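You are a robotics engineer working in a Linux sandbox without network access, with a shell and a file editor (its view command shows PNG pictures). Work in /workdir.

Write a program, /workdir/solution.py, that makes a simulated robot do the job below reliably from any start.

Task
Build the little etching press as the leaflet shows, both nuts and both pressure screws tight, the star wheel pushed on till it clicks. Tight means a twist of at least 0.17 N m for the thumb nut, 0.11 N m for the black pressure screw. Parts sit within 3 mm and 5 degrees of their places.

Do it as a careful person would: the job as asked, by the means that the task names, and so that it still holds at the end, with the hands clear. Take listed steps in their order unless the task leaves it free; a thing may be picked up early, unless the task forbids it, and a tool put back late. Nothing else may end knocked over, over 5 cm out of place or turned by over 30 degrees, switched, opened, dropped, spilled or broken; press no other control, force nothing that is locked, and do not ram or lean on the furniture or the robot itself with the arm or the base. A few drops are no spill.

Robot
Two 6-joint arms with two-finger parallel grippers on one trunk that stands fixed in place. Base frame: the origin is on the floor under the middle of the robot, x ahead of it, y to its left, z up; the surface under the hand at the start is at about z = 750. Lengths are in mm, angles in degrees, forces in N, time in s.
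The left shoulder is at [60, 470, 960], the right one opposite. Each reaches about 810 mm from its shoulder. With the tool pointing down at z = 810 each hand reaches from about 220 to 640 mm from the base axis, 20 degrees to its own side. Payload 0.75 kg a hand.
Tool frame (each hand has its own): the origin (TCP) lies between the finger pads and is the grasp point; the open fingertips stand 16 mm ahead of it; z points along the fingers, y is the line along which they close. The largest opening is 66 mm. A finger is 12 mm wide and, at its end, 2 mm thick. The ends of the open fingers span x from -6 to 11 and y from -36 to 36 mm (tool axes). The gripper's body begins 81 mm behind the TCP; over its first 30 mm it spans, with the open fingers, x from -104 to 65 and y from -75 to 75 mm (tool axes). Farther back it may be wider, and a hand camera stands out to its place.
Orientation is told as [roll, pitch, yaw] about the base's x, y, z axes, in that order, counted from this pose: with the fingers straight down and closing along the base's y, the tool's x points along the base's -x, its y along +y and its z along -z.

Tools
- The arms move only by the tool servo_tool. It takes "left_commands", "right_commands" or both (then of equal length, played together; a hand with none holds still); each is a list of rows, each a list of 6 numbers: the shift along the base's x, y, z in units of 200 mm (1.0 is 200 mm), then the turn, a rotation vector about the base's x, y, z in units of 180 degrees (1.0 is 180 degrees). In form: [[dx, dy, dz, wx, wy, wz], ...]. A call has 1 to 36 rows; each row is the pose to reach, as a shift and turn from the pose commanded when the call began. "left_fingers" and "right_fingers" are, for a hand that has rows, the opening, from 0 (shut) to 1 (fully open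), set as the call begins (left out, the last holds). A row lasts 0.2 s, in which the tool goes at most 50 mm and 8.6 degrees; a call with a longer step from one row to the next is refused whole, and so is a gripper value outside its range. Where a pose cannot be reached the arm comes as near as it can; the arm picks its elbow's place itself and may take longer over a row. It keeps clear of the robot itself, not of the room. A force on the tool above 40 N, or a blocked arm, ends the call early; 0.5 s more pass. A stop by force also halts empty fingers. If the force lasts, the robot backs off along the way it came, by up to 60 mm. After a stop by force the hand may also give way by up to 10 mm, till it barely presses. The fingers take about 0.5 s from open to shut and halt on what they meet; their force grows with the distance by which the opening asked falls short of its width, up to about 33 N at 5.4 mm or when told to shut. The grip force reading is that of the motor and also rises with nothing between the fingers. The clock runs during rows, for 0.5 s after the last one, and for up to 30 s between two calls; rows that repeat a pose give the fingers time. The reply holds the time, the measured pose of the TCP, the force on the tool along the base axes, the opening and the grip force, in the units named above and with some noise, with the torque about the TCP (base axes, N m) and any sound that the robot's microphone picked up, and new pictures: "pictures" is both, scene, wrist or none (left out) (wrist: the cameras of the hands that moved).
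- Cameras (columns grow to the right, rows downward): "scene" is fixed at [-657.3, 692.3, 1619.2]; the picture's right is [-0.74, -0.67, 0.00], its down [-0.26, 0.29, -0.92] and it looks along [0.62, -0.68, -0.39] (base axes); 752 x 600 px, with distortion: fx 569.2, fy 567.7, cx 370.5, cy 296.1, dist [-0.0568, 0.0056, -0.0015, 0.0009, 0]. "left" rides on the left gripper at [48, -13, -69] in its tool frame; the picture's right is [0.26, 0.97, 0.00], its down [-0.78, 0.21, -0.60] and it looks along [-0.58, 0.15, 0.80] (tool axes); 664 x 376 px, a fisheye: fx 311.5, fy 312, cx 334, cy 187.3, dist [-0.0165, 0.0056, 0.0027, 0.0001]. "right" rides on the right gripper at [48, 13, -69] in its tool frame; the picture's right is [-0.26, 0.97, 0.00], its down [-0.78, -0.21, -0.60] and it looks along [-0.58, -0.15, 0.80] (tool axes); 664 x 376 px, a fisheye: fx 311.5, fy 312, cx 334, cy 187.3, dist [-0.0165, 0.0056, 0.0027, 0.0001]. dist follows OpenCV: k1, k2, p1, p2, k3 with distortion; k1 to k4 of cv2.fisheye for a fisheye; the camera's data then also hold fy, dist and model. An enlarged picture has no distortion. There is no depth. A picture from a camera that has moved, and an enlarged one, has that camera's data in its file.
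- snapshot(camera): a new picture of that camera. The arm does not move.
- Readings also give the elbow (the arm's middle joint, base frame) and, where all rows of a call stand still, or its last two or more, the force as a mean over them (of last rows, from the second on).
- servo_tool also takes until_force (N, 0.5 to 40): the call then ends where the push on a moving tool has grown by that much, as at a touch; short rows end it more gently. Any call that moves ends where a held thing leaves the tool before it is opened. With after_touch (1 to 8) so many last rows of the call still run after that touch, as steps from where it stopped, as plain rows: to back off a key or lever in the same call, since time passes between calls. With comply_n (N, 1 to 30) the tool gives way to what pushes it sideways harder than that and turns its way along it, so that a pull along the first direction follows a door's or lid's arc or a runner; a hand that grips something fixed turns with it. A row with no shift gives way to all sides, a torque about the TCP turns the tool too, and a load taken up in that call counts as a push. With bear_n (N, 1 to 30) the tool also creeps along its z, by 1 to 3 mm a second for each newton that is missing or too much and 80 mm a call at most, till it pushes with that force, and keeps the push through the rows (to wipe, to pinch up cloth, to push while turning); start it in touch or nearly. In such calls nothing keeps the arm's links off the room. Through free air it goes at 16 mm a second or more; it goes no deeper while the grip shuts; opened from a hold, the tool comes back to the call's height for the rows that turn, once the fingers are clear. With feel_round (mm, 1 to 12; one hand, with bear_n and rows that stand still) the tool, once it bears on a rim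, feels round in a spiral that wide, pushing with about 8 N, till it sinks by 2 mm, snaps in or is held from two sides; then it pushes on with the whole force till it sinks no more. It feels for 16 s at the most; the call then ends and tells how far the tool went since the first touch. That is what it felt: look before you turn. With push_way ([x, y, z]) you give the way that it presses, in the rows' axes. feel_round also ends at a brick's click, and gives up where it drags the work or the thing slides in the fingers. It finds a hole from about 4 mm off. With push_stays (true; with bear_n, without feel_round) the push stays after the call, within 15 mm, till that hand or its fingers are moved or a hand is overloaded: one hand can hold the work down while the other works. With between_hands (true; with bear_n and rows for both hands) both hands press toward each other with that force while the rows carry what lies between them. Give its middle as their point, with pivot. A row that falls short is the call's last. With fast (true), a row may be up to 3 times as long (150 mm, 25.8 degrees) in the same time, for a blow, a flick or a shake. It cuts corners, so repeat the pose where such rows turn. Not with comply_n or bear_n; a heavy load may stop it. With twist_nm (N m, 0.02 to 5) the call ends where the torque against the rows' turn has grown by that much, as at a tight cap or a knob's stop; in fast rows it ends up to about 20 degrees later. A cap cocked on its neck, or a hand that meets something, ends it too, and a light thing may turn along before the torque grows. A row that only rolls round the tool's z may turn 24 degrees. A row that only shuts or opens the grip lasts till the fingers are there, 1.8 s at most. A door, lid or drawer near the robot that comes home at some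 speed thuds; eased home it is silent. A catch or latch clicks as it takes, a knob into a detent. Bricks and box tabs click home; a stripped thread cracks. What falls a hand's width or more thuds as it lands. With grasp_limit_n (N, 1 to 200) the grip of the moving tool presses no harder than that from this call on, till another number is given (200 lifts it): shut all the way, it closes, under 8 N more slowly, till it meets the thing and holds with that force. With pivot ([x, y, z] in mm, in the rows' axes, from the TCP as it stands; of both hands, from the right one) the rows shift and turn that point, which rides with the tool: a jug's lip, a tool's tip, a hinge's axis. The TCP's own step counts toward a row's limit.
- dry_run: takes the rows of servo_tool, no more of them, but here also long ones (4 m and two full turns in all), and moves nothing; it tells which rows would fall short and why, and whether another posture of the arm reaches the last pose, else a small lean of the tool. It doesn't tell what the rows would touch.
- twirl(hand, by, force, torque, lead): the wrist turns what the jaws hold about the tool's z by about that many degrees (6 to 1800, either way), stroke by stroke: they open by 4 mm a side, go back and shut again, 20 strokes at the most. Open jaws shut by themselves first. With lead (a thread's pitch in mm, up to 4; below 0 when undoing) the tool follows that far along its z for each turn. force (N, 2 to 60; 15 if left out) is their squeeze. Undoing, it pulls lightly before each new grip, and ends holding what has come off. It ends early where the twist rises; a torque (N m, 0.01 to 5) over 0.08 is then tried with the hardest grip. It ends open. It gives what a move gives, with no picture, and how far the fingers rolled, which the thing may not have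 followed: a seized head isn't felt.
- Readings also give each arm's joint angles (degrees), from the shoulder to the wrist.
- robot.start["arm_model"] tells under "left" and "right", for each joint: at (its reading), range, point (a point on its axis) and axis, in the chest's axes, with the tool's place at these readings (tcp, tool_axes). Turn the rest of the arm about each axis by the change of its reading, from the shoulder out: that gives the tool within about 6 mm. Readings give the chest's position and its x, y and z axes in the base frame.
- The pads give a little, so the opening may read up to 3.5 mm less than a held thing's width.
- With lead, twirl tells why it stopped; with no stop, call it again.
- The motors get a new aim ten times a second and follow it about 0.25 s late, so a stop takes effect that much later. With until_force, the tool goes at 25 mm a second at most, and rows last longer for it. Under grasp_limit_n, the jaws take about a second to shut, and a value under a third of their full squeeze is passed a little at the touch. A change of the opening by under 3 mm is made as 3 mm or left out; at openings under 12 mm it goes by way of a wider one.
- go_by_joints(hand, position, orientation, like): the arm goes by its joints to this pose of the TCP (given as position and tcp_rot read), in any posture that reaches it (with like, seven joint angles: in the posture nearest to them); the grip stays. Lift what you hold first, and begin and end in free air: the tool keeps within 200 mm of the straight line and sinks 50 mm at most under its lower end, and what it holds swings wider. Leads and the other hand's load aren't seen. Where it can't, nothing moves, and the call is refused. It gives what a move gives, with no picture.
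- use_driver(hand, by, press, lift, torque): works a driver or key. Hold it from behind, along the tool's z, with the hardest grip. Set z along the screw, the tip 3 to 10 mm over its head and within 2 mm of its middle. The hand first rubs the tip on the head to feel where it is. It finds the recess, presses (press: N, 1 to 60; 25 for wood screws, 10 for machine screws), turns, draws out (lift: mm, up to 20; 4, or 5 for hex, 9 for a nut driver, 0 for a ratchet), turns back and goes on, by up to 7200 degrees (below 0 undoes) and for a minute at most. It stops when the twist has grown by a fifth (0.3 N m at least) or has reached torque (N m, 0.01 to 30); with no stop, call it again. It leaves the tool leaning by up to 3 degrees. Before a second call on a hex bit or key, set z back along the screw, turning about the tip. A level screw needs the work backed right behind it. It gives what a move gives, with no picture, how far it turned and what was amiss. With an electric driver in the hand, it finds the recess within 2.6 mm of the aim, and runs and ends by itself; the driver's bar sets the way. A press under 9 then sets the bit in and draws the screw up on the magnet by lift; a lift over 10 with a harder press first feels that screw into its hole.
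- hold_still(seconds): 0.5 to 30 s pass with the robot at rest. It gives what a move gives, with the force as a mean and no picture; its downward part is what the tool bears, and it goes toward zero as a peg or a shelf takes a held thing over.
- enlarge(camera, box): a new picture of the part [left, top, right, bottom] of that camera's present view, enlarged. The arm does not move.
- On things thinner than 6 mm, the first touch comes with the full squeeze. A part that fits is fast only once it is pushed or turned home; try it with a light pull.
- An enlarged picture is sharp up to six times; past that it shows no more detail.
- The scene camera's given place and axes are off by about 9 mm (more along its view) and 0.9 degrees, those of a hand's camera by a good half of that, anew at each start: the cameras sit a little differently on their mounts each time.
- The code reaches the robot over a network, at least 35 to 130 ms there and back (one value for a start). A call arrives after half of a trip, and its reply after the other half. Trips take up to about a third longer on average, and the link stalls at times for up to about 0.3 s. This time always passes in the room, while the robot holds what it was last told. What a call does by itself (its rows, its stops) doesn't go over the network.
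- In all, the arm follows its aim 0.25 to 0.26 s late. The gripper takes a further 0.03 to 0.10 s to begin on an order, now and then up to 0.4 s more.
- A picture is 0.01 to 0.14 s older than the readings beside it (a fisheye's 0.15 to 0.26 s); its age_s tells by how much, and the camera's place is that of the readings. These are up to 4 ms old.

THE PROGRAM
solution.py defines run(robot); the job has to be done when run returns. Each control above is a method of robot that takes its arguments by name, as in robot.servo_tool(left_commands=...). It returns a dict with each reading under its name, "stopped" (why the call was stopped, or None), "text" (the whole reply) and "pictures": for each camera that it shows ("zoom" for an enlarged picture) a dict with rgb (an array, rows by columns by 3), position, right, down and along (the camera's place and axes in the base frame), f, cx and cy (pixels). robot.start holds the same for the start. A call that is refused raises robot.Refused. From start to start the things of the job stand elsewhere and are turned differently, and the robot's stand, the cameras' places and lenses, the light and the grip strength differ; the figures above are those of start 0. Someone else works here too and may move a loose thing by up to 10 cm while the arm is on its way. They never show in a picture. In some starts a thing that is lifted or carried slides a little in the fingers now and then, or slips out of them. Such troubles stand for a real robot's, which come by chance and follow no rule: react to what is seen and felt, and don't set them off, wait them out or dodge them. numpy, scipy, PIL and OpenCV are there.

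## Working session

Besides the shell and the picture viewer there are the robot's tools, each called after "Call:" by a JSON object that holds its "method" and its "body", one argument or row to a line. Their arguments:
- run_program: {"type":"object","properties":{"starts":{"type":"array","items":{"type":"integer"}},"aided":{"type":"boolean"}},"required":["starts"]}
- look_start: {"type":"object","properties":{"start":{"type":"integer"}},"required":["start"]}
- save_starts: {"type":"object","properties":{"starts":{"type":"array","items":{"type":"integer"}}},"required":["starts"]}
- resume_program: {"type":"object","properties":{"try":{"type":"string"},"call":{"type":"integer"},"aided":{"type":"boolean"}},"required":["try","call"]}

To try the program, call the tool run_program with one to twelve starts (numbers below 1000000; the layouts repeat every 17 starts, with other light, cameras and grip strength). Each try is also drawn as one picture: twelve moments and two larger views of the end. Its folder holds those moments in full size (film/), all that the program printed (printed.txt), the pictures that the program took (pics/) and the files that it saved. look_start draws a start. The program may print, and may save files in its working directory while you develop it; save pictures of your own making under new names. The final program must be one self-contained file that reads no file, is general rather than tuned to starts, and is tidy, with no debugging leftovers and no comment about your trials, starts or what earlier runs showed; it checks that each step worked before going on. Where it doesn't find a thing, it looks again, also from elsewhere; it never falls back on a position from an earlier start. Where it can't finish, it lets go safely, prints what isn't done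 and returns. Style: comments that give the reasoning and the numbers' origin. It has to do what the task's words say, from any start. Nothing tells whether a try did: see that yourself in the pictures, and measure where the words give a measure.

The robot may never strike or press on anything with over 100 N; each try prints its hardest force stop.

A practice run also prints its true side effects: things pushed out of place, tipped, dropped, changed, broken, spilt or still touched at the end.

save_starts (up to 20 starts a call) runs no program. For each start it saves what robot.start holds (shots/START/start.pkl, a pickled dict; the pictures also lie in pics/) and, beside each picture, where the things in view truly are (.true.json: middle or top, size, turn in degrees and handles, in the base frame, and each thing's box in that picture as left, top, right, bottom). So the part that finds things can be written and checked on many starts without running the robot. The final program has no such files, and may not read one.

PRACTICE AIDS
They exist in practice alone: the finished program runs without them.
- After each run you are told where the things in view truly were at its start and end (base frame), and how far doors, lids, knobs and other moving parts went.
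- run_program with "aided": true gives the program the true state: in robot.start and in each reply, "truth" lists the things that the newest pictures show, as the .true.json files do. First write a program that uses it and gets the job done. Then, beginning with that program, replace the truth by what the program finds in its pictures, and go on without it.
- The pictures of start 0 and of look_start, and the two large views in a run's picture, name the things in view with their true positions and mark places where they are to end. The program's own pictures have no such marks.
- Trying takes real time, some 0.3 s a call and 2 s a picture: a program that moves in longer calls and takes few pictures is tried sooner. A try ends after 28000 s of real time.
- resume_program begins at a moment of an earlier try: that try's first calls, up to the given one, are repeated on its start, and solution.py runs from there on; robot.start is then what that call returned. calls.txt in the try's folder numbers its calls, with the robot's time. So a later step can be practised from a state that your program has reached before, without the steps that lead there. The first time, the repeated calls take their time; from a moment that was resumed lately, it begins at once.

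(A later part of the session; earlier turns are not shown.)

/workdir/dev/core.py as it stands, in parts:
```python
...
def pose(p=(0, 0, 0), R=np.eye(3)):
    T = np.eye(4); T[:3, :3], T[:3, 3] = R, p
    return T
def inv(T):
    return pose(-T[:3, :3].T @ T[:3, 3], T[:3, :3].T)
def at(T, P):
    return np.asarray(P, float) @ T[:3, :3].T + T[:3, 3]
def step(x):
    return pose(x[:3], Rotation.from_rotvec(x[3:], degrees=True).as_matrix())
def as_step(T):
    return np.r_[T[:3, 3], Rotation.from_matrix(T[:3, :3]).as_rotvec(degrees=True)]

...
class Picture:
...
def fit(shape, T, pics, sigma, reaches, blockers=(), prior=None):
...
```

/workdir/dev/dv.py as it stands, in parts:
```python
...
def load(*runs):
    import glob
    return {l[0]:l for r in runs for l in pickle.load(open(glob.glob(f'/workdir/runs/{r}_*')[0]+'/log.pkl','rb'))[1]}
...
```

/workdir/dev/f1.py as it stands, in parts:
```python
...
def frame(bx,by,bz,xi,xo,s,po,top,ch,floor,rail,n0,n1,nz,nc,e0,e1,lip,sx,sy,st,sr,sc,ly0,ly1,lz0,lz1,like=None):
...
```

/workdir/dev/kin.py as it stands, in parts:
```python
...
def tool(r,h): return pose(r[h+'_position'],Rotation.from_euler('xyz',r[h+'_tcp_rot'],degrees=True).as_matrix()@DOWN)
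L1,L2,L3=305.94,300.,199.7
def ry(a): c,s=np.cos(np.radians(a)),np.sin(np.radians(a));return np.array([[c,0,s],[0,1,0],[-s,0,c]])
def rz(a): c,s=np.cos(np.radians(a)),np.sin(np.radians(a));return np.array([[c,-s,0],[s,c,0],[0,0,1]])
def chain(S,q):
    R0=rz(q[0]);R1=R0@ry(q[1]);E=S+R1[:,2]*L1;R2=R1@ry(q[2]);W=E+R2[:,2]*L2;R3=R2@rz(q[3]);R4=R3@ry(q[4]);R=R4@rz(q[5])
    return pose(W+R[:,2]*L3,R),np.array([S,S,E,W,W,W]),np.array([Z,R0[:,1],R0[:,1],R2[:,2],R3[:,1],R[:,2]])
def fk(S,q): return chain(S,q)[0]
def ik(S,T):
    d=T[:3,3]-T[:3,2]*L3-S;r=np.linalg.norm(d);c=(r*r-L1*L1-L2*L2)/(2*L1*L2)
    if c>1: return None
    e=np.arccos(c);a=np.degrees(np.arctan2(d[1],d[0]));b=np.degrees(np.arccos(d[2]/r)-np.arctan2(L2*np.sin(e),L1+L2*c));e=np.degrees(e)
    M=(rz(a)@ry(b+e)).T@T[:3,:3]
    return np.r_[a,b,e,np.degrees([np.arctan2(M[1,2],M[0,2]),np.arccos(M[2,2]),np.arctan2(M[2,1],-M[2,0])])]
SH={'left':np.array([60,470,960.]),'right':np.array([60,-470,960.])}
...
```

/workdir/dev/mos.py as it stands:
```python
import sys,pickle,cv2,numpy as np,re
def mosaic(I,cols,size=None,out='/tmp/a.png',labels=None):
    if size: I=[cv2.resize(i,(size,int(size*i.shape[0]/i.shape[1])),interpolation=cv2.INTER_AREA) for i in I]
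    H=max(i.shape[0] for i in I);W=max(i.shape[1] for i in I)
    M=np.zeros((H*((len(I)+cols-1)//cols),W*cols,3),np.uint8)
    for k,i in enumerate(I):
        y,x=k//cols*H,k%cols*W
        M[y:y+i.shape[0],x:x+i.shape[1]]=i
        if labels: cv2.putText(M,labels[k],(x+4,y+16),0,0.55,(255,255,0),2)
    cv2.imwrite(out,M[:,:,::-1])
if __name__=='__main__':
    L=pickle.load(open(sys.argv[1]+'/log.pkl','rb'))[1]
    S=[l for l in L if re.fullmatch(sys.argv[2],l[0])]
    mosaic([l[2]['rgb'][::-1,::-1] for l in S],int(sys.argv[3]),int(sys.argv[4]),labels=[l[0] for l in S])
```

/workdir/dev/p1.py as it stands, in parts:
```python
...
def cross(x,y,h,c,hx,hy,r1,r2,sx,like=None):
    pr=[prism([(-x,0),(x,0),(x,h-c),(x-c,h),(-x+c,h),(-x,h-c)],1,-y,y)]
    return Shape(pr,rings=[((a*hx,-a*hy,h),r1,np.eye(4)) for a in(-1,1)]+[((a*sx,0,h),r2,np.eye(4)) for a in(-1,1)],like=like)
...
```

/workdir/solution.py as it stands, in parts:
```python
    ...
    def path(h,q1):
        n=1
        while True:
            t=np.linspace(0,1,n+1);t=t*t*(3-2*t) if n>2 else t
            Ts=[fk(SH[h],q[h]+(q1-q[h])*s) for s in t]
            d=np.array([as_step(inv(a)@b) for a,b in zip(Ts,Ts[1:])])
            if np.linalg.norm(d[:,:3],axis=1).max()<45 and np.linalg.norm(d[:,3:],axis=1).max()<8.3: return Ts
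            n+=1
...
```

View /workdir/start0/pics/000_scene.png

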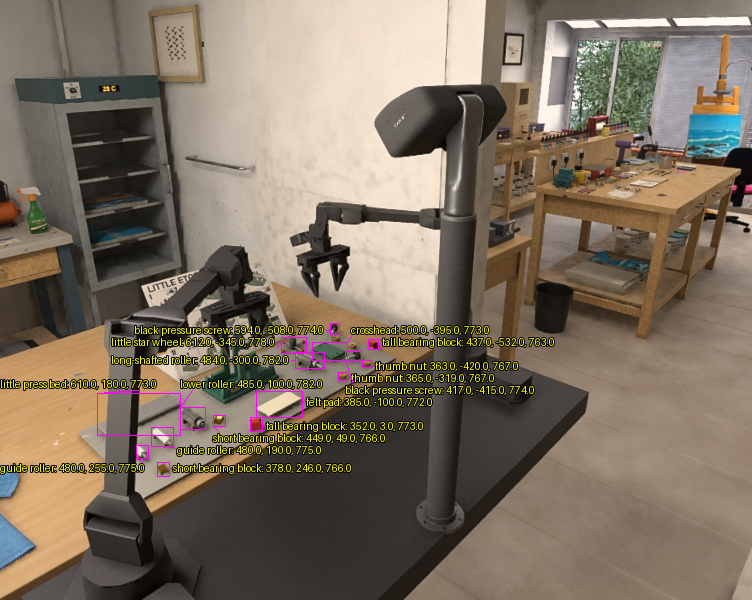

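```bash
cd /workdir/dev; python - <<'E'
from dv import *
L=load('006','008')
print([k for k in L])
names=['F2z','F5z','short0z','tall0z','screw0z','nut0z','star0z','cross0z','long0z']
mosaic([L[n][2]['rgb'][::-1,::-1] for n in names if n in L],3,400,labels=[n for n in names if n in L])
E
```

```text
['F0', 'F0z', 'F2', 'F2z', 'F3', 'F3z', 'F4', 'F4z', 'F5', 'F5z', 'F6', 'F6z', 'F7', 'F7z', 'F8', 'F8z', 'short0', 'short0z', 'short1', 'short1z', 'short2', 'short2z', 'short3', 'short3z', 'guide0', 'guide0z', 'guide1', 'guide1z', 'guide2', 'guide2z', 'guide3', 'guide3z', 'lower0', 'lower0z', 'lower1', 'lower1z', 'lower2', 'lower2z', 'lower3', 'lower3z', 'bed0', 'bed0z', 'bed1', 'bed1z', 'bed2', 'bed2z', 'tall0', 'tall0z', 'tall2', 'tall2z', 'tall3', 'tall3z', 'screw0', 'screw0z', 'screw1', 'screw1z', 'screw2', 'screw2z', 'screw3', 'screw3z', 'cross0', 'cross0z', 'cross1', 'cross1z', 'cross2', 'cross2z', 'cross3', 'cross3z', 'long0', 'long0z', 'long1', 'long1z', 'long2', 'long2z', 'long3', 'long3z', 'star0', 'star0z', 'star1', 'star1z', 'star2', 'star2z', 'nut0', 'nut0z', 'nut2', 'nut2z', 'nut3', 'nut3z', 'G0', 'G0z', 'G0z0', 'G0z1', 'G0z2', 'G0z3', 'G0z4', 'G1', 'G1z', 'G1z0', 'G1z1', 'G1z2', 'G1z3', 'G1z4', 'G2', 'G2z', 'G2z0', 'G2z1', 'G2z2', 'G2z3', 'G2z4', 'G3', 'G3z', 'G3z0', 'G3z1', 'G3z2', 'G3z3', 'G3z4']
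```

View /tmp/a.png

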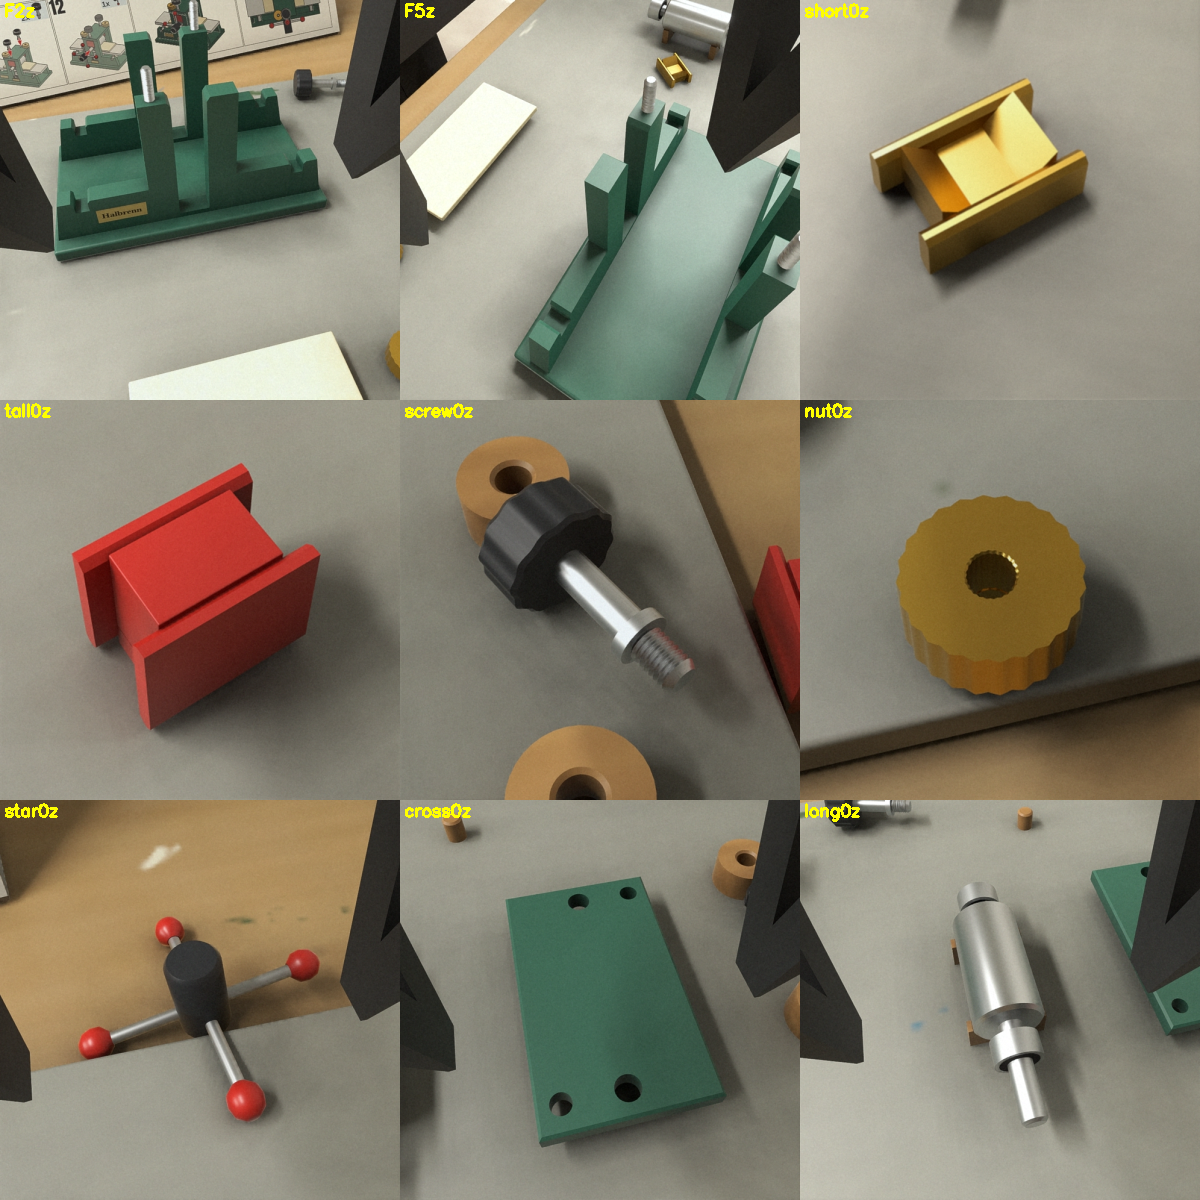

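```bash
cd /workdir/dev; ls /tmp/*.pkl; cat > k1.py <<'E'
from dv import *
from kin import *
from f1 import frame
import os
par=dict(bx=55,by=95,bz=8,xi=33,xo=45,s=10.4,po=29,top=105,ch=2,floor=12,rail=40,n0=67.6,n1=76.3,nz=31,nc=1.7,e0=92,e1=86,lip=40,sx=39,sy=21,st=126,sr=3,sc=1,ly0=32,ly1=64,lz0=17.3,lz1=29.4)
if os.path.exists('/tmp/f2.pkl'): print(pickle.load(open('/tmp/f2.pkl','rb'))[0] if isinstance(pickle.load(open('/tmp/f2.pkl','rb')),tuple) else pickle.load(open('/tmp/f2.pkl','rb')))
S=frame(**par);F=pose((455,0,760))
J,LOG=pickle.load(open('../runs/010_start7/log.pkl','rb'))
out=[]
for n,h,z,r in LOG:
    pic=Picture(z);T=inv(pic.read)@F
    best=max([fit(S,T@pose(o),[pic],[10,10,10,3,3,3],[40,28,20,14,10,7,5,4,3]) for o in[(0,0,0),(6,0,0),(-6,0,0),(0,6,0),(0,-6,0)]],key=lambda r:r[1])
    T,sc,k,H=best
    print(n,'%.2f'%sc,k,as_step(inv(F)@pic.read@T),np.sqrt(np.diag(np.linalg.inv(H))))
    out.append((h,r,pic.read,T,sc,H))
pickle.dump(out,open('k1.pkl','wb'))
E
time python k1.py
```

```text
/tmp/f1.pkl
/tmp/f2.pkl
{'bx': np.float64(54.988421371398516), 'by': 95, 'bz': np.float64(8.418911681427883), 'xi': np.float64(33.10129186005571), 'xo': np.float64(45.178655520888086), 's': np.float64(10.422030214494747), 'po': np.float64(29.083933184812885), 'top': np.float64(105.59308272633736), 'ch': np.float64(2.0294245726545395), 'floor': np.float64(12.464187556031499), 'rail': np.float64(40.48971368313453), 'n0': np.float64(67.8472615789778), 'n1': np.float64(76.56240458183001), 'nz': np.float64(31.476208851095365), 'nc': np.float64(1.6978228512160602), 'e0': np.float64(92.23360772901908), 'e1': np.float64(86.27448802678242), 'lip': np.float64(40.49074847390731), 'sx': np.float64(39.16256003019207), 'sy': np.float64(21.045322802220745), 'st': np.float64(126.66790303063468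), 'sr': np.float64(2.9902712511027065), 'sc': np.float64(1.0351282252926328), 'ly0': np.float64(32.02897650283465), 'ly1': np.float64(64.20586810603044), 'lz0': np.float64(17.769219987536342), 'lz1': np.float64(29.90935649337652)}
left1 0.72 1770 [  5.68  17.4  -10.86   6.89  -4.38  -4.86] [0.07 0.09 0.14 0.07 0.05 0.04]
left2 0.48 1154 [17.77 15.38 -7.49  2.09 -4.51 -3.53] [0.07 0.14 0.26 0.09 0.06 0.05]
left3 0.65 1819 [20.65 14.49  3.31  6.32 -5.47 -3.14] [0.09 0.08 0.18 0.07 0.1  0.04]
left4 0.27 1530 [-22.59 -25.32 -16.76  -4.55   6.83   1.02] [0.09 0.3  0.28 0.12 0.08 0.06]
left5 0.31 1441 [ -2.41 -16.45  -2.99  -4.56   1.37  -3.11] [0.1  0.16 0.26 0.12 0.08 0.06]
left6 0.82 1285 [  7.96  23.43 -12.24   7.13  -4.19  -2.96] [0.06 0.09 0.11 0.07 0.04 0.04]
left7 0.31 1728 [  0.52  13.63 -10.49   4.21  -1.95   0.11] [0.1  0.14 0.23 0.12 0.09 0.06]
left8 0.29 1655 [ 12.88 -35.6   -8.33   4.49   7.04  -2.09] [0.27 0.33 0.22 0.12 0.1  0.11]
left9 0.72 1709 [ 5.61  4.47  0.13  6.09 -5.19 -5.64] [0.1  0.1  0.12 0.07 0.05 0.04]
left10 0.85 1143 [ -7.3    9.88 -13.5    6.69  -4.3   -6.88] [0.05 0.14 0.12 0.08 0.04 0.04]
left11 0.74 1711 [-0.    9.36 -5.87  6.24 -4.6  -6.  ] [0.07 0.09 0.12 0.06 0.04 0.03]
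left12 0.26 1540 [-11.16 -16.84  -5.17  -2.4   -2.48  -2.24] [0.08 0.36 0.3  0.15 0.09 0.06]
left13 0.28 1666 [-5.01 -8.16 -5.36 -1.67  0.01 -3.9 ] [0.09 0.19 0.25 0.11 0.08 0.07]
left14 0.36 1788 [ 19.51  15.96  -0.19   0.89 -10.27  -0.02] [0.09 0.08 0.24 0.09 0.08 0.05]
left15 0.76 1805 [ 5.38  3.57 -1.78  6.28 -4.89 -6.41] [0.08 0.06 0.13 0.04 0.05 0.03]
left16 0.25 1450 [-6.99 14.71  5.82  8.68  2.38  6.35] [0.12 0.47 0.12 0.08 0.09 0.06]
left17 0.29 1645 [-14.24  -9.73 -15.57  -3.22   3.04  -4.65] [0.08 0.19 0.28 0.1  0.09 0.06]
left18 0.35 1613 [ 5.76  0.66 10.02  6.13  3.79 -2.63] [0.17 0.09 0.2  0.06 0.12 0.06]
left19 0.62 1542 [12.98 15.1   1.1   6.43 -5.   -4.47] [0.07 0.08 0.16 0.07 0.06 0.05]
left20 0.21 1482 [-7.24  1.32  1.21  0.01 -1.93  2.06] [0.09 0.32 0.23 0.1  0.09 0.07]
left21 0.76 1442 [  0.47  20.83 -14.13   7.12  -4.05  -4.99] [0.05 0.11 0.12 0.07 0.04 0.04]
left22 0.73 1765 [16.07 12.42  7.02  6.01 -5.58 -2.33] [0.07 0.05 0.13 0.04 0.06 0.04]
left23 0.30 1496 [-14.5  -14.38 -12.48  -1.44  -1.37  -4.76] [0.08 0.25 0.24 0.16 0.08 0.06]
left24 0.21 1624 [-16.63 -14.81  -9.82   0.1   -3.29   4.38] [0.23 0.41 0.21 0.09 0.11 0.07]
left25 0.31 1502 [-7.63 -9.75 -0.96  0.84  1.32 -3.14] [0.1  0.22 0.17 0.12 0.08 0.07]
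left26 0.82 1730 [ 9.69 11.58 -2.69  6.44 -5.18 -5.14] [0.06 0.07 0.11 0.05 0.04 0.03]
left27 0.28 1519 [-12.75  -7.7   -5.21  -9.7    2.04  -4.69] [0.1  0.17 0.24 0.12 0.09 0.07]
left28 0.22 1656 [-0.89 -5.17 -1.94 -7.35 -4.73  0.15] [0.13 0.33 0.35 0.13 0.11 0.07]
left29 0.72 1819 [14.28  9.83  7.52  5.79 -5.54 -4.24] [0.12 0.09 0.21 0.09 0.09 0.06]
left30 0.69 1706 [10.28 -4.52 10.3   5.15 -6.2  -5.51] [0.1  0.1  0.14 0.07 0.05 0.04]
left31 0.76 1700 [20.83  4.28 12.98  5.85 -6.03 -4.27] [0.07 0.05 0.12 0.04 0.05 0.03]
left32 0.30 1561 [-13.37 -15.31  -5.08  -6.26   3.1   -3.74] [0.08 0.19 0.25 0.11 0.07 0.05]
right1 0.66 1536 [-12.26  -2.98   1.6   -0.06   1.76   2.34] [0.06 0.1  0.17 0.09 0.05 0.05]
right2 0.53 1806 [-9.11  4.7   0.73  0.3   1.19  2.17] [0.13 0.09 0.17 0.07 0.08 0.05]
right3 0.78 1715 [ 1.92  2.64  3.6  -0.17 -0.42  1.75] [0.08 0.05 0.11 0.05 0.06 0.04]
right4 0.39 1552 [-8.59  2.55 -0.33  0.43  6.36 -3.58] [0.07 0.28 0.26 0.17 0.06 0.05]
right5 0.83 1532 [-7.8  -6.49  1.   -0.53  1.32  2.45] [0.05 0.06 0.13 0.05 0.04 0.03]
right6 0.78 1684 [-4.06  0.33 -0.75 -0.4   0.96  2.22] [0.08 0.05 0.12 0.04 0.06 0.03]
right7 0.82 1347 [-4.5  -9.97 -0.73 -1.27  1.18  2.08] [0.05 0.06 0.15 0.05 0.04 0.03]
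right8 0.60 1629 [-13.43   1.4   -4.78  -0.66   0.59   1.81] [0.11 0.25 0.12 0.06 0.04 0.04]
right9 0.74 1631 [-10.06   2.14   3.59   0.56   1.17   2.32] [0.05 0.1  0.18 0.09 0.05 0.04]
right10 0.54 1705 [-13.26  -0.43   1.45   0.14   1.51   2.15] [0.06 0.11 0.16 0.08 0.06 0.04]
right11 0.83 1053 [-8.45  0.21  5.44  0.66  0.17  2.4 ] [0.06 0.15 0.13 0.07 0.04 0.04]
right12 0.76 1204 [-10.26  -2.65   1.79  -0.02   0.24   2.11] [0.05 0.2  0.11 0.08 0.04 0.04]
right13 0.80 1249 [-10.34  -1.61   1.32  -0.04   1.32   2.19] [0.06 0.1  0.11 0.07 0.05 0.04]
right14 0.71 1489 [-2.42  6.35 12.22  1.92 -0.53  1.5 ] [0.06 0.11 0.13 0.08 0.05 0.04]
right15 0.76 1765 [ 0.11  5.47  7.09  1.14 -0.47  1.66] [0.05 0.07 0.1  0.05 0.04 0.03]
right16 0.51 1188 [-5.32  5.41  6.3   2.45 -0.76  2.  ] [0.06 0.25 0.15 0.13 0.05 0.04]
right17 0.83 1690 [-6.97 -4.37 -2.53 -1.    1.04  1.96] [0.06 0.07 0.11 0.05 0.05 0.03]
right18 0.64 1773 [-8.62 -2.29 -1.43 -0.54  1.1   1.98] [0.07 0.09 0.14 0.08 0.07 0.04]
right19 0.77 1666 [-6.12  1.35 -0.5  -0.51  0.13  1.88] [0.08 0.1  0.11 0.05 0.05 0.04]
right20 0.26 1486 [-11.5  -10.06  15.91  -0.85  -2.55  -1.33] [0.08 0.81 0.23 0.15 0.07 0.07]
right21 0.63 1777 [ 3.49  6.3   6.51  0.76 -0.79  1.66] [0.07 0.07 0.17 0.06 0.05 0.04]
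right22 0.67 1842 [-8.87 -1.16 -1.99 -0.55  1.49  2.02] [0.08 0.07 0.16 0.08 0.1  0.04]
right23 0.74 1537 [ -4.   -11.43  -0.59  -1.54   1.23   1.58] [0.06 0.08 0.14 0.06 0.04 0.04]
right24 0.53 1463 [-13.5    0.99   0.94   3.32   0.77   2.21] [0.06 0.26 0.15 0.11 0.05 0.04]
right25 0.82 1608 [-5.67 -4.01  2.99  0.22  0.19  2.49] [0.05 0.08 0.11 0.06 0.04 0.03]
right26 0.73 1700 [-7.92  4.96  5.53  0.58  0.03  2.13] [0.07 0.12 0.13 0.07 0.05 0.04]
right27 0.81 1755 [-0.12 -0.23  0.31 -0.6   0.47  2.04] [0.07 0.05 0.12 0.04 0.05 0.03]
right28 0.67 1486 [-10.56  -2.81  -0.78  -0.49   0.58   2.06] [0.05 0.18 0.14 0.1  0.04 0.03]
right29 0.78 1542 [-0.58 -9.07 -3.7  -1.61  0.21  1.29] [0.05 0.1  0.12 0.07 0.04 0.04]
right30 0.75 1826 [-8.7  -7.97 -3.44 -1.34  2.01  1.5 ] [0.07 0.06 0.13 0.05 0.05 0.03]
right31 0.71 1512 [-7.64 -6.46 -1.02 -0.87  1.26  2.07] [0.05 0.06 0.14 0.06 0.05 0.04]
right32 0.70 1459 [ -4.24 -11.42  -4.16  -1.77   0.85   1.36] [0.06 0.16 0.17 0.07 0.05 0.05]
real	0m34.577s
user	1m8.181s
sys	0m0.547s
```

```bash
cd /workdir/dev; cat > k2.py <<'E'
from dv import *
from kin import *
from f1 import frame
from scipy.optimize import least_squares
par=dict(bx=55,by=95,bz=8,xi=33,xo=45,s=10.4,po=29,top=105,ch=2,floor=12,rail=40,n0=67.6,n1=76.3,nz=31,nc=1.7,e0=92,e1=86,lip=40,sx=39,sy=21,st=126,sr=3,sc=1,ly0=32,ly1=64,lz0=17.3,lz1=29.4)
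S=frame(**par);F=pose((455,0,760))
J,LOG=pickle.load(open('../runs/010_start7/log.pkl','rb'))
D=pickle.load(open('k1.pkl','rb'))
def pred(x,h,r,read):
    T=tool(r,h);q=ik(SH[h],T);M=inv(T)@read
    return fk(SH[h],q+x[:6])@M@step(x[6:12])
out=[]
for h in SH:
    idx=[i for i,d in enumerate(D) if d[0]==h];good=[i for i in idx if D[i][4]>.6]
    def res(x): return np.concatenate([as_step(inv(pred(x,h,D[i][1],D[i][2])@D[i][3])@F)*[1,1,1,3,3,3] for i in good]+[x/10])
    s=least_squares(res,np.zeros(12));print(h,s.x,res(s.x)[:-12].reshape(-1,6).std(0))
    for i in idx:
        pic=Picture(LOG[i][2]);T=inv(pred(s.x,h,D[i][1],D[i][2]))@F
        T1,sc,k,H=max([fit(S,T@pose(o),[pic],[10,10,10,3,3,3],[20,14,10,7,5,4,3]) for o in[(0,0,0),(3,0,0),(-3,0,0),(0,3,0),(0,-3,0)]],key=lambda r:r[1])
        print(i,'%.2f'%sc,as_step(inv(T)@T1),ik(SH[h],tool(D[i][1],h)).round(0))
        out.append((h,D[i][1],D[i][2],T1,sc,H))
pickle.dump(out,open('k2.pkl','wb'))
E
time python k2.py
```

```text
left [ 2.68 -1.45  1.75 -7.85 -1.61 -0.53  3.29 -3.07  3.4  -0.06  0.04 -0.25] [0.69 0.95 0.85 0.49 0.5  0.56]
0 0.72 [-0.69 -0.94  0.56  0.29 -0.09  0.32] [-43.  37.  64.  -7.  77.  -7.]
1 0.78 [ 0.12 -3.05  1.96  0.77  0.17  0.11] [ -44.   54.   32.  -17.   75. -134.]
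2 0.65 [ 0.34 -0.66  0.89  0.39 -0.24  0.05] [-53.  47.  42.   7.  97. -47.]
3 0.73 [-1.2  -3.4   0.83  0.83  0.03  0.57] [-20.  41.  66. -37.  82.   3.]
4 0.77 [-0.97 -3.02  1.74  0.5   0.02  0.36] [-32.  52.  36. -25.  99.  12.]
5 0.82 [ 1.08 -2.67  1.92  0.4   0.24 -0.09] [-42.  63.  20. -10.  92.  89.]
6 0.75 [-1.   -1.14  0.59  0.54 -0.16  0.48] [-39.  38.  69. -21.  68. -24.]
7 0.79 [ 1.5   2.55 -4.03  0.26  0.54 -0.07] [-75.  -6. 124.  54.  56.  57.]
8 0.72 [-0.59  1.16 -0.24  0.17 -0.04  0.11] [-53.  24.  85.  15.  62.  -8.]
9 0.85 [ 0.42 -0.2  -0.84  0.54  0.1  -0.02] [-45.  24.  90. -11.  28.  96.]
10 0.74 [-0.55  0.63 -0.74  0.14  0.23  0.16] [-49.  24.  87.   2.  53.  53.]
11 0.79 [-1.53 -1.49 -1.08  0.38  0.21  0.32] [-30.  19.  94. -25.  52.  89.]
12 0.80 [-0.69 -2.22  1.11  0.47  0.36  0.06] [-32.  36.  60. -13.  62. 138.]
13 0.79 [ 0.13 -0.36  0.51  0.11  0.1   0.16] [-54.  43.  45.  -1.  93.  49.]
14 0.76 [-0.18 -0.2  -0.32  0.7   0.04  0.43] [-51.  28.  84. -18.  40. -90.]
15 0.82 [-0.96 -5.18 -3.55  0.38  0.29  0.45] [  8.  -2. 127. -51.  59. 114.]
16 0.81 [-1.05 -3.92  2.23  0.86  0.27  0.27] [-21.  47.  51. -45.  82. -98.]
17 0.71 [ 2.16 -0.16  1.02  0.12 -0.07 -0.27] [-68.  48.  49.  36.  87. -37.]
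18 0.62 [ 1.18 -0.64  0.17  0.4   0.43  0.01] [-53.  41.  61.  25.  64. 128.]
19 0.72 [-1.1  -2.81 -0.19  0.5   0.19  0.43] [-21.  30.  75. -26.  70.  77.]
20 0.76 [-0.18 -0.62  0.61  0.33  0.09  0.17] [-41.  39.  63.  -0.  72.  58.]
21 0.73 [ 1.64 -1.55  0.59  0.36  0.01 -0.28] [-56.  67.  12.   1. 102.  11.]
22 0.69 [-0.2  -0.82 -0.52  0.56  0.36  0.07] [-37.  25.  88. -15.  33. 123.]
23 0.76 [-0.33 -6.05  3.35  0.48  0.43  0.18] [ -1.  47.  55. -44.  88. 149.]
24 0.66 [ 0.65 -2.03  1.68  0.25  0.17  0.09] [-35.  48.  52.  -2.  66.  70.]
25 0.82 [-0.13 -0.53 -0.86  0.16 -0.07  0.21] [-50.  26.  79.   3.  51. -12.]
26 0.65 [-1.41 -3.48  2.47  0.58  0.33  0.37] [-27.  62.  29. -44. 114.  56.]
27 0.36 [-3.34  2.76 -2.6   0.68  1.14 -0.5 ] [-44.  -8. 129.  57.  28.  79.]
28 0.72 [0.29 0.35 0.7  0.2  0.17 0.11] [-56.  47.  49.   1.  87.  49.]
29 0.68 [ 0.24  0.85 -1.35  0.09  0.2  -0.21] [-62.  17.  98.  50.  48.  -4.]
30 0.76 [ 0.84 -0.75  0.23  0.43 -0.08  0.15] [-60.  42.  58.  15.  65. -92.]
31 0.75 [-1.8  -1.97  0.04  0.51  0.19  0.36] [-30.  38.  61. -21.  78.  49.]
right [ 0.47 -0.09  0.47 -0.75 -1.17  2.59 -1.35  0.38  0.37  0.03 -0.35 -0.22] [0.4  0.48 0.32 0.32 0.25 0.48]
32 0.66 [ 0.17  0.   -0.05 -0.12  0.06  0.2 ] [ 44.  51.  36.  -0. 100. -83.]
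33 0.53 [-0.06 -0.28 -0.2  -0.13  0.11  0.14] [50. 33. 68.  2. 82. 31.]
34 0.78 [ 0.44 -0.03  0.65 -0.11  0.17 -0.02] [49. 28. 87. 31. 29. 10.]
35 0.60 [-0.05  0.56  0.25 -0.13  0.05  0.05] [ 33.  35.  66.   6.  78. -30.]
36 0.83 [ 0.23  0.02  0.19 -0.08  0.08  0.18] [ 47.  57.  25.   0.  93. -95.]
37 0.78 [-0.17  0.08 -0.22 -0.05  0.07  0.17] [58. 45. 52. -1. 71. -7.]
38 0.82 [ 0.64 -0.17 -0.34 -0.03  0.06  0.29] [  54.   51.   34.  -11.   84. -120.]
39 0.60 [1.22 1.08 0.53 0.06 0.08 0.05] [ 20. -15. 129.  12.  31. -65.]
40 0.74 [ 0.01  0.83 -0.09 -0.18  0.05  0.07] [41. 53. 34.  6. 98.  5.]
41 0.54 [0.18 0.57 0.23 0.04 0.01 0.17] [ 43.  39.  53.  -6.  87. -14.]
42 0.83 [-0.78  0.19 -0.03 -0.29  0.31 -0.08] [  26.   41.   58.   35.   81. -108.]
43 0.76 [ 0.75  0.71  0.71  0.04  0.22 -0.06] [  18.   24.   89.   30.   50. -131.]
44 0.80 [ 0.01 -0.01  0.04 -0.12  0.02  0.1 ] [ 43.  41.  60.   3.  76. -56.]
45 0.71 [-0.71  0.11  0.9  -0.33  0.32 -0.27] [ 24.  47.  63.  54.  86. -54.]
46 0.76 [-0.44 -0.64 -0.03 -0.4   0.23 -0.18] [36. 43. 69. 44. 65. 14.]
47 0.77 [-0.06  1.01  0.68 -0.13  0.24 -0.14] [ 14.  29.  88.  52.  69. -70.]
48 0.83 [ 0.11 -0.03  0.24 -0.01  0.06  0.2 ] [ 56.  28.  74.  -8.  62. -58.]
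49 0.64 [0.06 0.42 0.03 0.02 0.06 0.2 ] [ 49.  30.  72. -10.  63.  -5.]
50 0.77 [ 0.37  0.09  0.22 -0.02  0.1   0.01] [ 44.   7. 107.  15.  33. -32.]
51 0.50 [ 1.2   2.03  1.84 -0.04  0.14 -0.12] [-18.  34.  76.  23.  97. -70.]
52 0.63 [ 0.12 -0.4  -0.24 -0.18  0.21 -0.1 ] [39. 27. 81. 43. 60. 74.]
53 0.67 [ 0.23  0.08 -0.14 -0.09  0.08  0.27] [ 56.  38.  58. -15.  82.  24.]
54 0.74 [ 0.61  0.13  0.09 -0.02  0.08  0.27] [ 51.  51.  44. -19.  66. -97.]
55 0.71 [ 0.14  1.84  0.46 -0.01  0.08  0.  ] [ 20.  36.  71.  19.  67. -77.]
56 0.82 [-0.03  0.84  0.63 -0.06  0.23  0.01] [  30.   48.   46.   27.   79. -139.]
57 0.73 [-0.49 -0.93  0.17 -0.2   0.17 -0.13] [ 33.  19.  95.  37.  56. -78.]
58 0.81 [ 0.58  0.55 -0.2  -0.05  0.12  0.16] [58. 41. 55. -6. 65. 51.]
59 0.67 [ 0.31 -0.13  0.08 -0.13  0.06  0.02] [  31.   18.   93.   15.   50. -110.]
60 0.78 [ 0.48 -0.    0.36 -0.06  0.14  0.13] [  43.   21.   95.    1.   27. -147.]
61 0.75 [ 0.44 -1.08  0.12 -0.13  0.06  0.34] [ 61.  45.  55. -25.  85. -50.]
62 0.71 [ 0.2   0.68 -0.32 -0.04  0.07  0.24] [ 49.  45.  48. -10.  71. -47.]
63 0.71 [ 0.02 -0.48  0.34 -0.13  0.18  0.28] [  45.   23.   87.  -18.   47. -135.]
real	0m25.857s
user	0m50.640s
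sys	0m0.443s
```

```bash
cd /workdir/dev; cat > k3.py <<'E'
from dv import *
from kin import *
from scipy.optimize import least_squares
F=pose((455,0,760))
D=pickle.load(open('k2.pkl','rb'))
def grav(h,q):
    T,P,A=chain(SH[h],q)
    ms=[(.8,(P[1]+P[2])/2+.2*(P[2]-P[1]),1),(.4,P[2]+.35*(P[3]-P[2]),2),(.4,P[2]+.85*(P[3]-P[2]),3),(.12,P[3]+T[:3,2]*40,4),(.55,at(T,[-5,0,-95]),5)]
    return np.array([sum(np.cross(c-P[j],[0,0,-9.81*m])@A[j] for m,c,k in ms if k>=j) for j in range(6)])/1000
def chain2(S,q,x):
    R0=rz(q[0]);R1=R0@ry(q[1]);E=S+R1[:,2]*(L1+x[0]);R2=R1@ry(q[2]);W=E+R2[:,2]*(L2+x[1]);R3=R2@rz(q[3]);R4=R3@ry(q[4]);R=R4@rz(q[5])
    return pose(W+R[:,2]*L3,R)
G=dict(off=6,cam=6,base=6,comp=6,sgn=6,dirn=6,lag=6,len=2,scale=6,frame=3)
def fitm(h,groups,show=True):
    idx=[d for d in D if d[0]==h and d[4]>.55]
    pre=[]
    for _,r,read,T1,sc,H in idx:
        T=tool(r,h);q=ik(SH[h],T);pre.append((q,inv(T)@read,grav(h,q),np.sign(r['cmd']-r['from']),r['cmd']-q,T1,np.linalg.cholesky(np.linalg.inv(np.linalg.inv(H)+np.diag([.1,.1,.1,.03,.03,.03])**2))))
    def un(x):
        p={k:np.zeros(n) for k,n in G.items()};i=0
        for k in groups: p[k]=x[i:i+G[k]];i+=G[k]
        return p
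    def errs(x):
        p=un(x);B=pose(SH[h])@step(p['base'])@pose(-SH[h]);o=[]
        for q,M,g,d,lag,T1,L in pre:
            qq=q+p['off']+p['comp']*g+p['sgn']*np.tanh(g/.02)+p['dirn']*d+p['lag']*lag+p['scale']*q/100
            o.append(as_step(inv(B@chain2(SH[h],qq,p['len'])@M@step(p['cam'])@T1)@F@pose(p['frame'])))
        return np.array(o)
    def res(x): return np.concatenate([e@z[-1] for e,z in zip(errs(x),pre)]+[x/5])
    s=least_squares(res,np.zeros(sum(G[k] for k in groups)));e=errs(s.x)
    print(h,groups,'cost %.0f'%(2*s.cost),np.sqrt((e**2).mean(0)))
    if show:
        sd=un(np.sqrt(np.diag(np.linalg.inv(s.jac.T@s.jac))))
        for k in groups: print('   ',k,un(s.x)[k],sd[k])
    return e
if __name__=='__main__':
  for h in SH:
    fitm(h,['off','cam'],0)
    for k in ['base','comp','sgn','dirn','lag','len','scale','frame']: fitm(h,['off','cam',k],0)
    fitm(h,['off','cam','base','comp']);fitm(h,['off','cam','comp','sgn','scale']);fitm(h,['off','cam','base','comp','sgn','dirn','len','scale'])
E
time python k3.py
```

```text
left ['off', 'cam'] cost 10893 [0.9  0.87 0.84 0.68 0.3  0.16]
left ['off', 'cam', 'base'] cost 707 [0.24 0.31 0.37 0.12 0.05 0.12]
left ['off', 'cam', 'comp'] cost 6786 [0.63 0.79 0.65 0.63 0.26 0.16]
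left ['off', 'cam', 'sgn'] cost 10749 [0.9  0.88 0.84 0.68 0.29 0.16]
left ['off', 'cam', 'dirn'] cost 9351 [0.77 0.86 0.68 0.68 0.28 0.17]
left ['off', 'cam', 'lag'] cost 10077 [0.82 0.76 0.83 0.67 0.3  0.18]
left ['off', 'cam', 'len'] cost 3331 [0.5  0.66 0.46 0.44 0.12 0.16]
left ['off', 'cam', 'scale'] cost 5550 [0.42 0.54 0.57 0.66 0.26 0.2 ]
left ['off', 'cam', 'frame'] cost 1672 [0.31 0.46 0.4  0.33 0.12 0.13]
left ['off', 'cam', 'base', 'comp'] cost 696 [0.23 0.31 0.35 0.12 0.06 0.12]
    off [ 1.37 -0.02  0.24 -7.78 -1.32 -6.21] [3.54 0.06 0.09 0.01 0.02 2.3 ]
    cam [ 7.84  0.14  2.54  0.19 -3.39  4.54] [1.91 0.28 0.25 0.01 1.37 1.84]
    base [-4.42  5.13 -4.5  -0.64 -0.14  1.39] [0.16 0.14 0.25 0.03 0.04 3.54]
    comp [-0.   -0.01  0.    0.12  0.09  0.38] [5.   0.   0.03 0.06 0.05 0.86]
left ['off', 'cam', 'comp', 'sgn', 'scale'] cost 5114 [0.44 0.59 0.5  0.61 0.25 0.2 ]
    off [  2.97  -0.72   1.37  -7.87  -1.38 -50.26] [0.01 3.54 3.54 0.01 0.05 2.29]
    cam [ 39.75  14.42  14.09   0.02 -29.75  39.88] [1.17 1.28 0.95 0.01 1.37 1.84]
    comp [-0.    0.06 -0.24  1.82 -0.09 -5.33] [5.   0.02 0.05 0.12 0.07 4.56]
    sgn [ 0.   -0.72  1.4  -0.06 -0.02 -0.09] [5.   3.54 3.54 0.01 0.01 0.11]
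    scale [ 0.44 -0.39 -0.59  0.96 -0.12  0.17] [0.03 0.14 0.06 0.11 0.06 0.01]
left ['off', 'cam', 'base', 'comp', 'sgn', 'dirn', 'len', 'scale'] cost 596 [0.22 0.3  0.3  0.11 0.06 0.11]
    off [ 1.33  0.03  0.43 -7.79 -1.24 -7.99] [3.54 3.54 3.54 0.01 0.06 2.4 ]
    cam [ 9.27  0.57  2.25  0.19 -4.44  5.97] [1.99 0.35 0.32 0.01 1.43 1.93]
    base [-4.65  5.51 -4.86 -0.61 -0.13  1.34] [0.31 0.32 0.36 0.05 0.05 3.54]
    comp [ 0.    0.02 -0.1   0.22 -0.08 -2.3 ] [5.   0.02 0.06 0.15 0.1  4.6 ]
    sgn [ 0.    0.03  0.43 -0.04 -0.01  0.05] [5.   3.54 3.54 0.01 0.01 0.11]
    dirn [-0.01  0.01 -0.01 -0.01 -0.01 -0.01] [0.   0.   0.   0.   0.   0.01]
    len [0.43 0.2 ] [0.29 0.32]
    scale [-0.16 -0.67 -0.34  0.09 -0.21  0.01] [0.06 0.19 0.09 0.12 0.07 0.01]
right ['off', 'cam'] cost 1850 [0.36 0.58 0.29 0.21 0.16 0.18]
right ['off', 'cam', 'base'] cost 306 [0.15 0.33 0.23 0.07 0.04 0.04]
right ['off', 'cam', 'comp'] cost 1202 [0.25 0.56 0.27 0.21 0.12 0.13]
right ['off', 'cam', 'sgn'] cost 1587 [0.37 0.53 0.26 0.19 0.14 0.16]
right ['off', 'cam', 'dirn'] cost 1726 [0.35 0.56 0.31 0.21 0.15 0.17]
right ['off', 'cam', 'lag'] cost 1758 [0.35 0.58 0.26 0.21 0.15 0.18]
right ['off', 'cam', 'len'] cost 1680 [0.42 0.58 0.26 0.17 0.14 0.18]
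right ['off', 'cam', 'scale'] cost 1452 [0.35 0.56 0.25 0.2  0.13 0.15]
right ['off', 'cam', 'frame'] cost 363 [0.16 0.35 0.24 0.08 0.05 0.04]
right ['off', 'cam', 'base', 'comp'] cost 289 [0.15 0.3  0.23 0.07 0.04 0.04]
    off [ 0.08 -0.16 -0.12 -0.83 -0.79 -0.64] [3.54 0.09 0.13 0.01 0.02 2.3 ]
    cam [ 0.76  1.51 -1.    0.06 -2.16  2.24] [1.96 0.12 0.18 0.01 1.37 1.85]
    base [-3.41  1.44 -4.57 -0.01  0.16  0.09] [0.18 0.15 0.3  0.04 0.04 3.54]
    comp [ 0.   -0.    0.02 -0.05  0.05 -2.65] [5.   0.   0.04 0.06 0.05 0.97]
right ['off', 'cam', 'comp', 'sgn', 'scale'] cost 1121 [0.26 0.51 0.27 0.2  0.12 0.13]
    off [ 0.43 -0.15  0.06 -0.74 -1.37 14.27] [0.01 3.54 3.54 0.01 0.05 2.27]
    cam [-11.18   0.79   2.35   0.     6.58  -9.56] [1.88 0.38 0.28 0.01 1.36 1.82]
    comp [ 0.   -0.03  0.05  1.05  0.83 -0.73] [5.   0.02 0.04 0.14 0.08 4.73]
    sgn [-0.   -0.15  0.06  0.    0.02 -0.07] [5.   3.54 3.54 0.01 0.01 0.11]
    scale [0.09 0.7  0.29 0.31 0.39 0.05] [0.03 0.2  0.06 0.13 0.07 0.02]
right ['off', 'cam', 'base', 'comp', 'sgn', 'dirn', 'len', 'scale'] cost 226 [0.13 0.26 0.21 0.06 0.04 0.04]
    off [ 0.12 -0.01 -0.01 -0.85 -0.71 -0.29] [3.54 3.54 3.54 0.01 0.07 2.42]
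    cam [ 0.51  1.25 -0.58  0.07 -1.97  1.97] [2.06 0.15 0.24 0.02 1.44 1.94]
    base [-4.48  0.33 -3.98  0.1   0.07  0.12] [0.44 0.46 0.48 0.06 0.05 3.54]
    comp [ 0.   -0.01  0.02 -0.33  0.03 -3.98] [5.   0.03 0.06 0.18 0.1  4.75]
    sgn [-0.   -0.01 -0.01  0.01 -0.    0.03] [5.   3.54 3.54 0.01 0.01 0.11]
    dirn [-0.   -0.01 -0.03 -0.01 -0.   -0.01] [0.   0.   0.   0.01 0.   0.01]
    len [0.24 1.43] [0.41 0.46]
    scale [-0.15  0.11 -0.08 -0.23 -0.17  0.03] [0.09 0.28 0.15 0.15 0.1  0.02]
real	0m26.972s
user	0m29.333s
sys	0m0.088s
```

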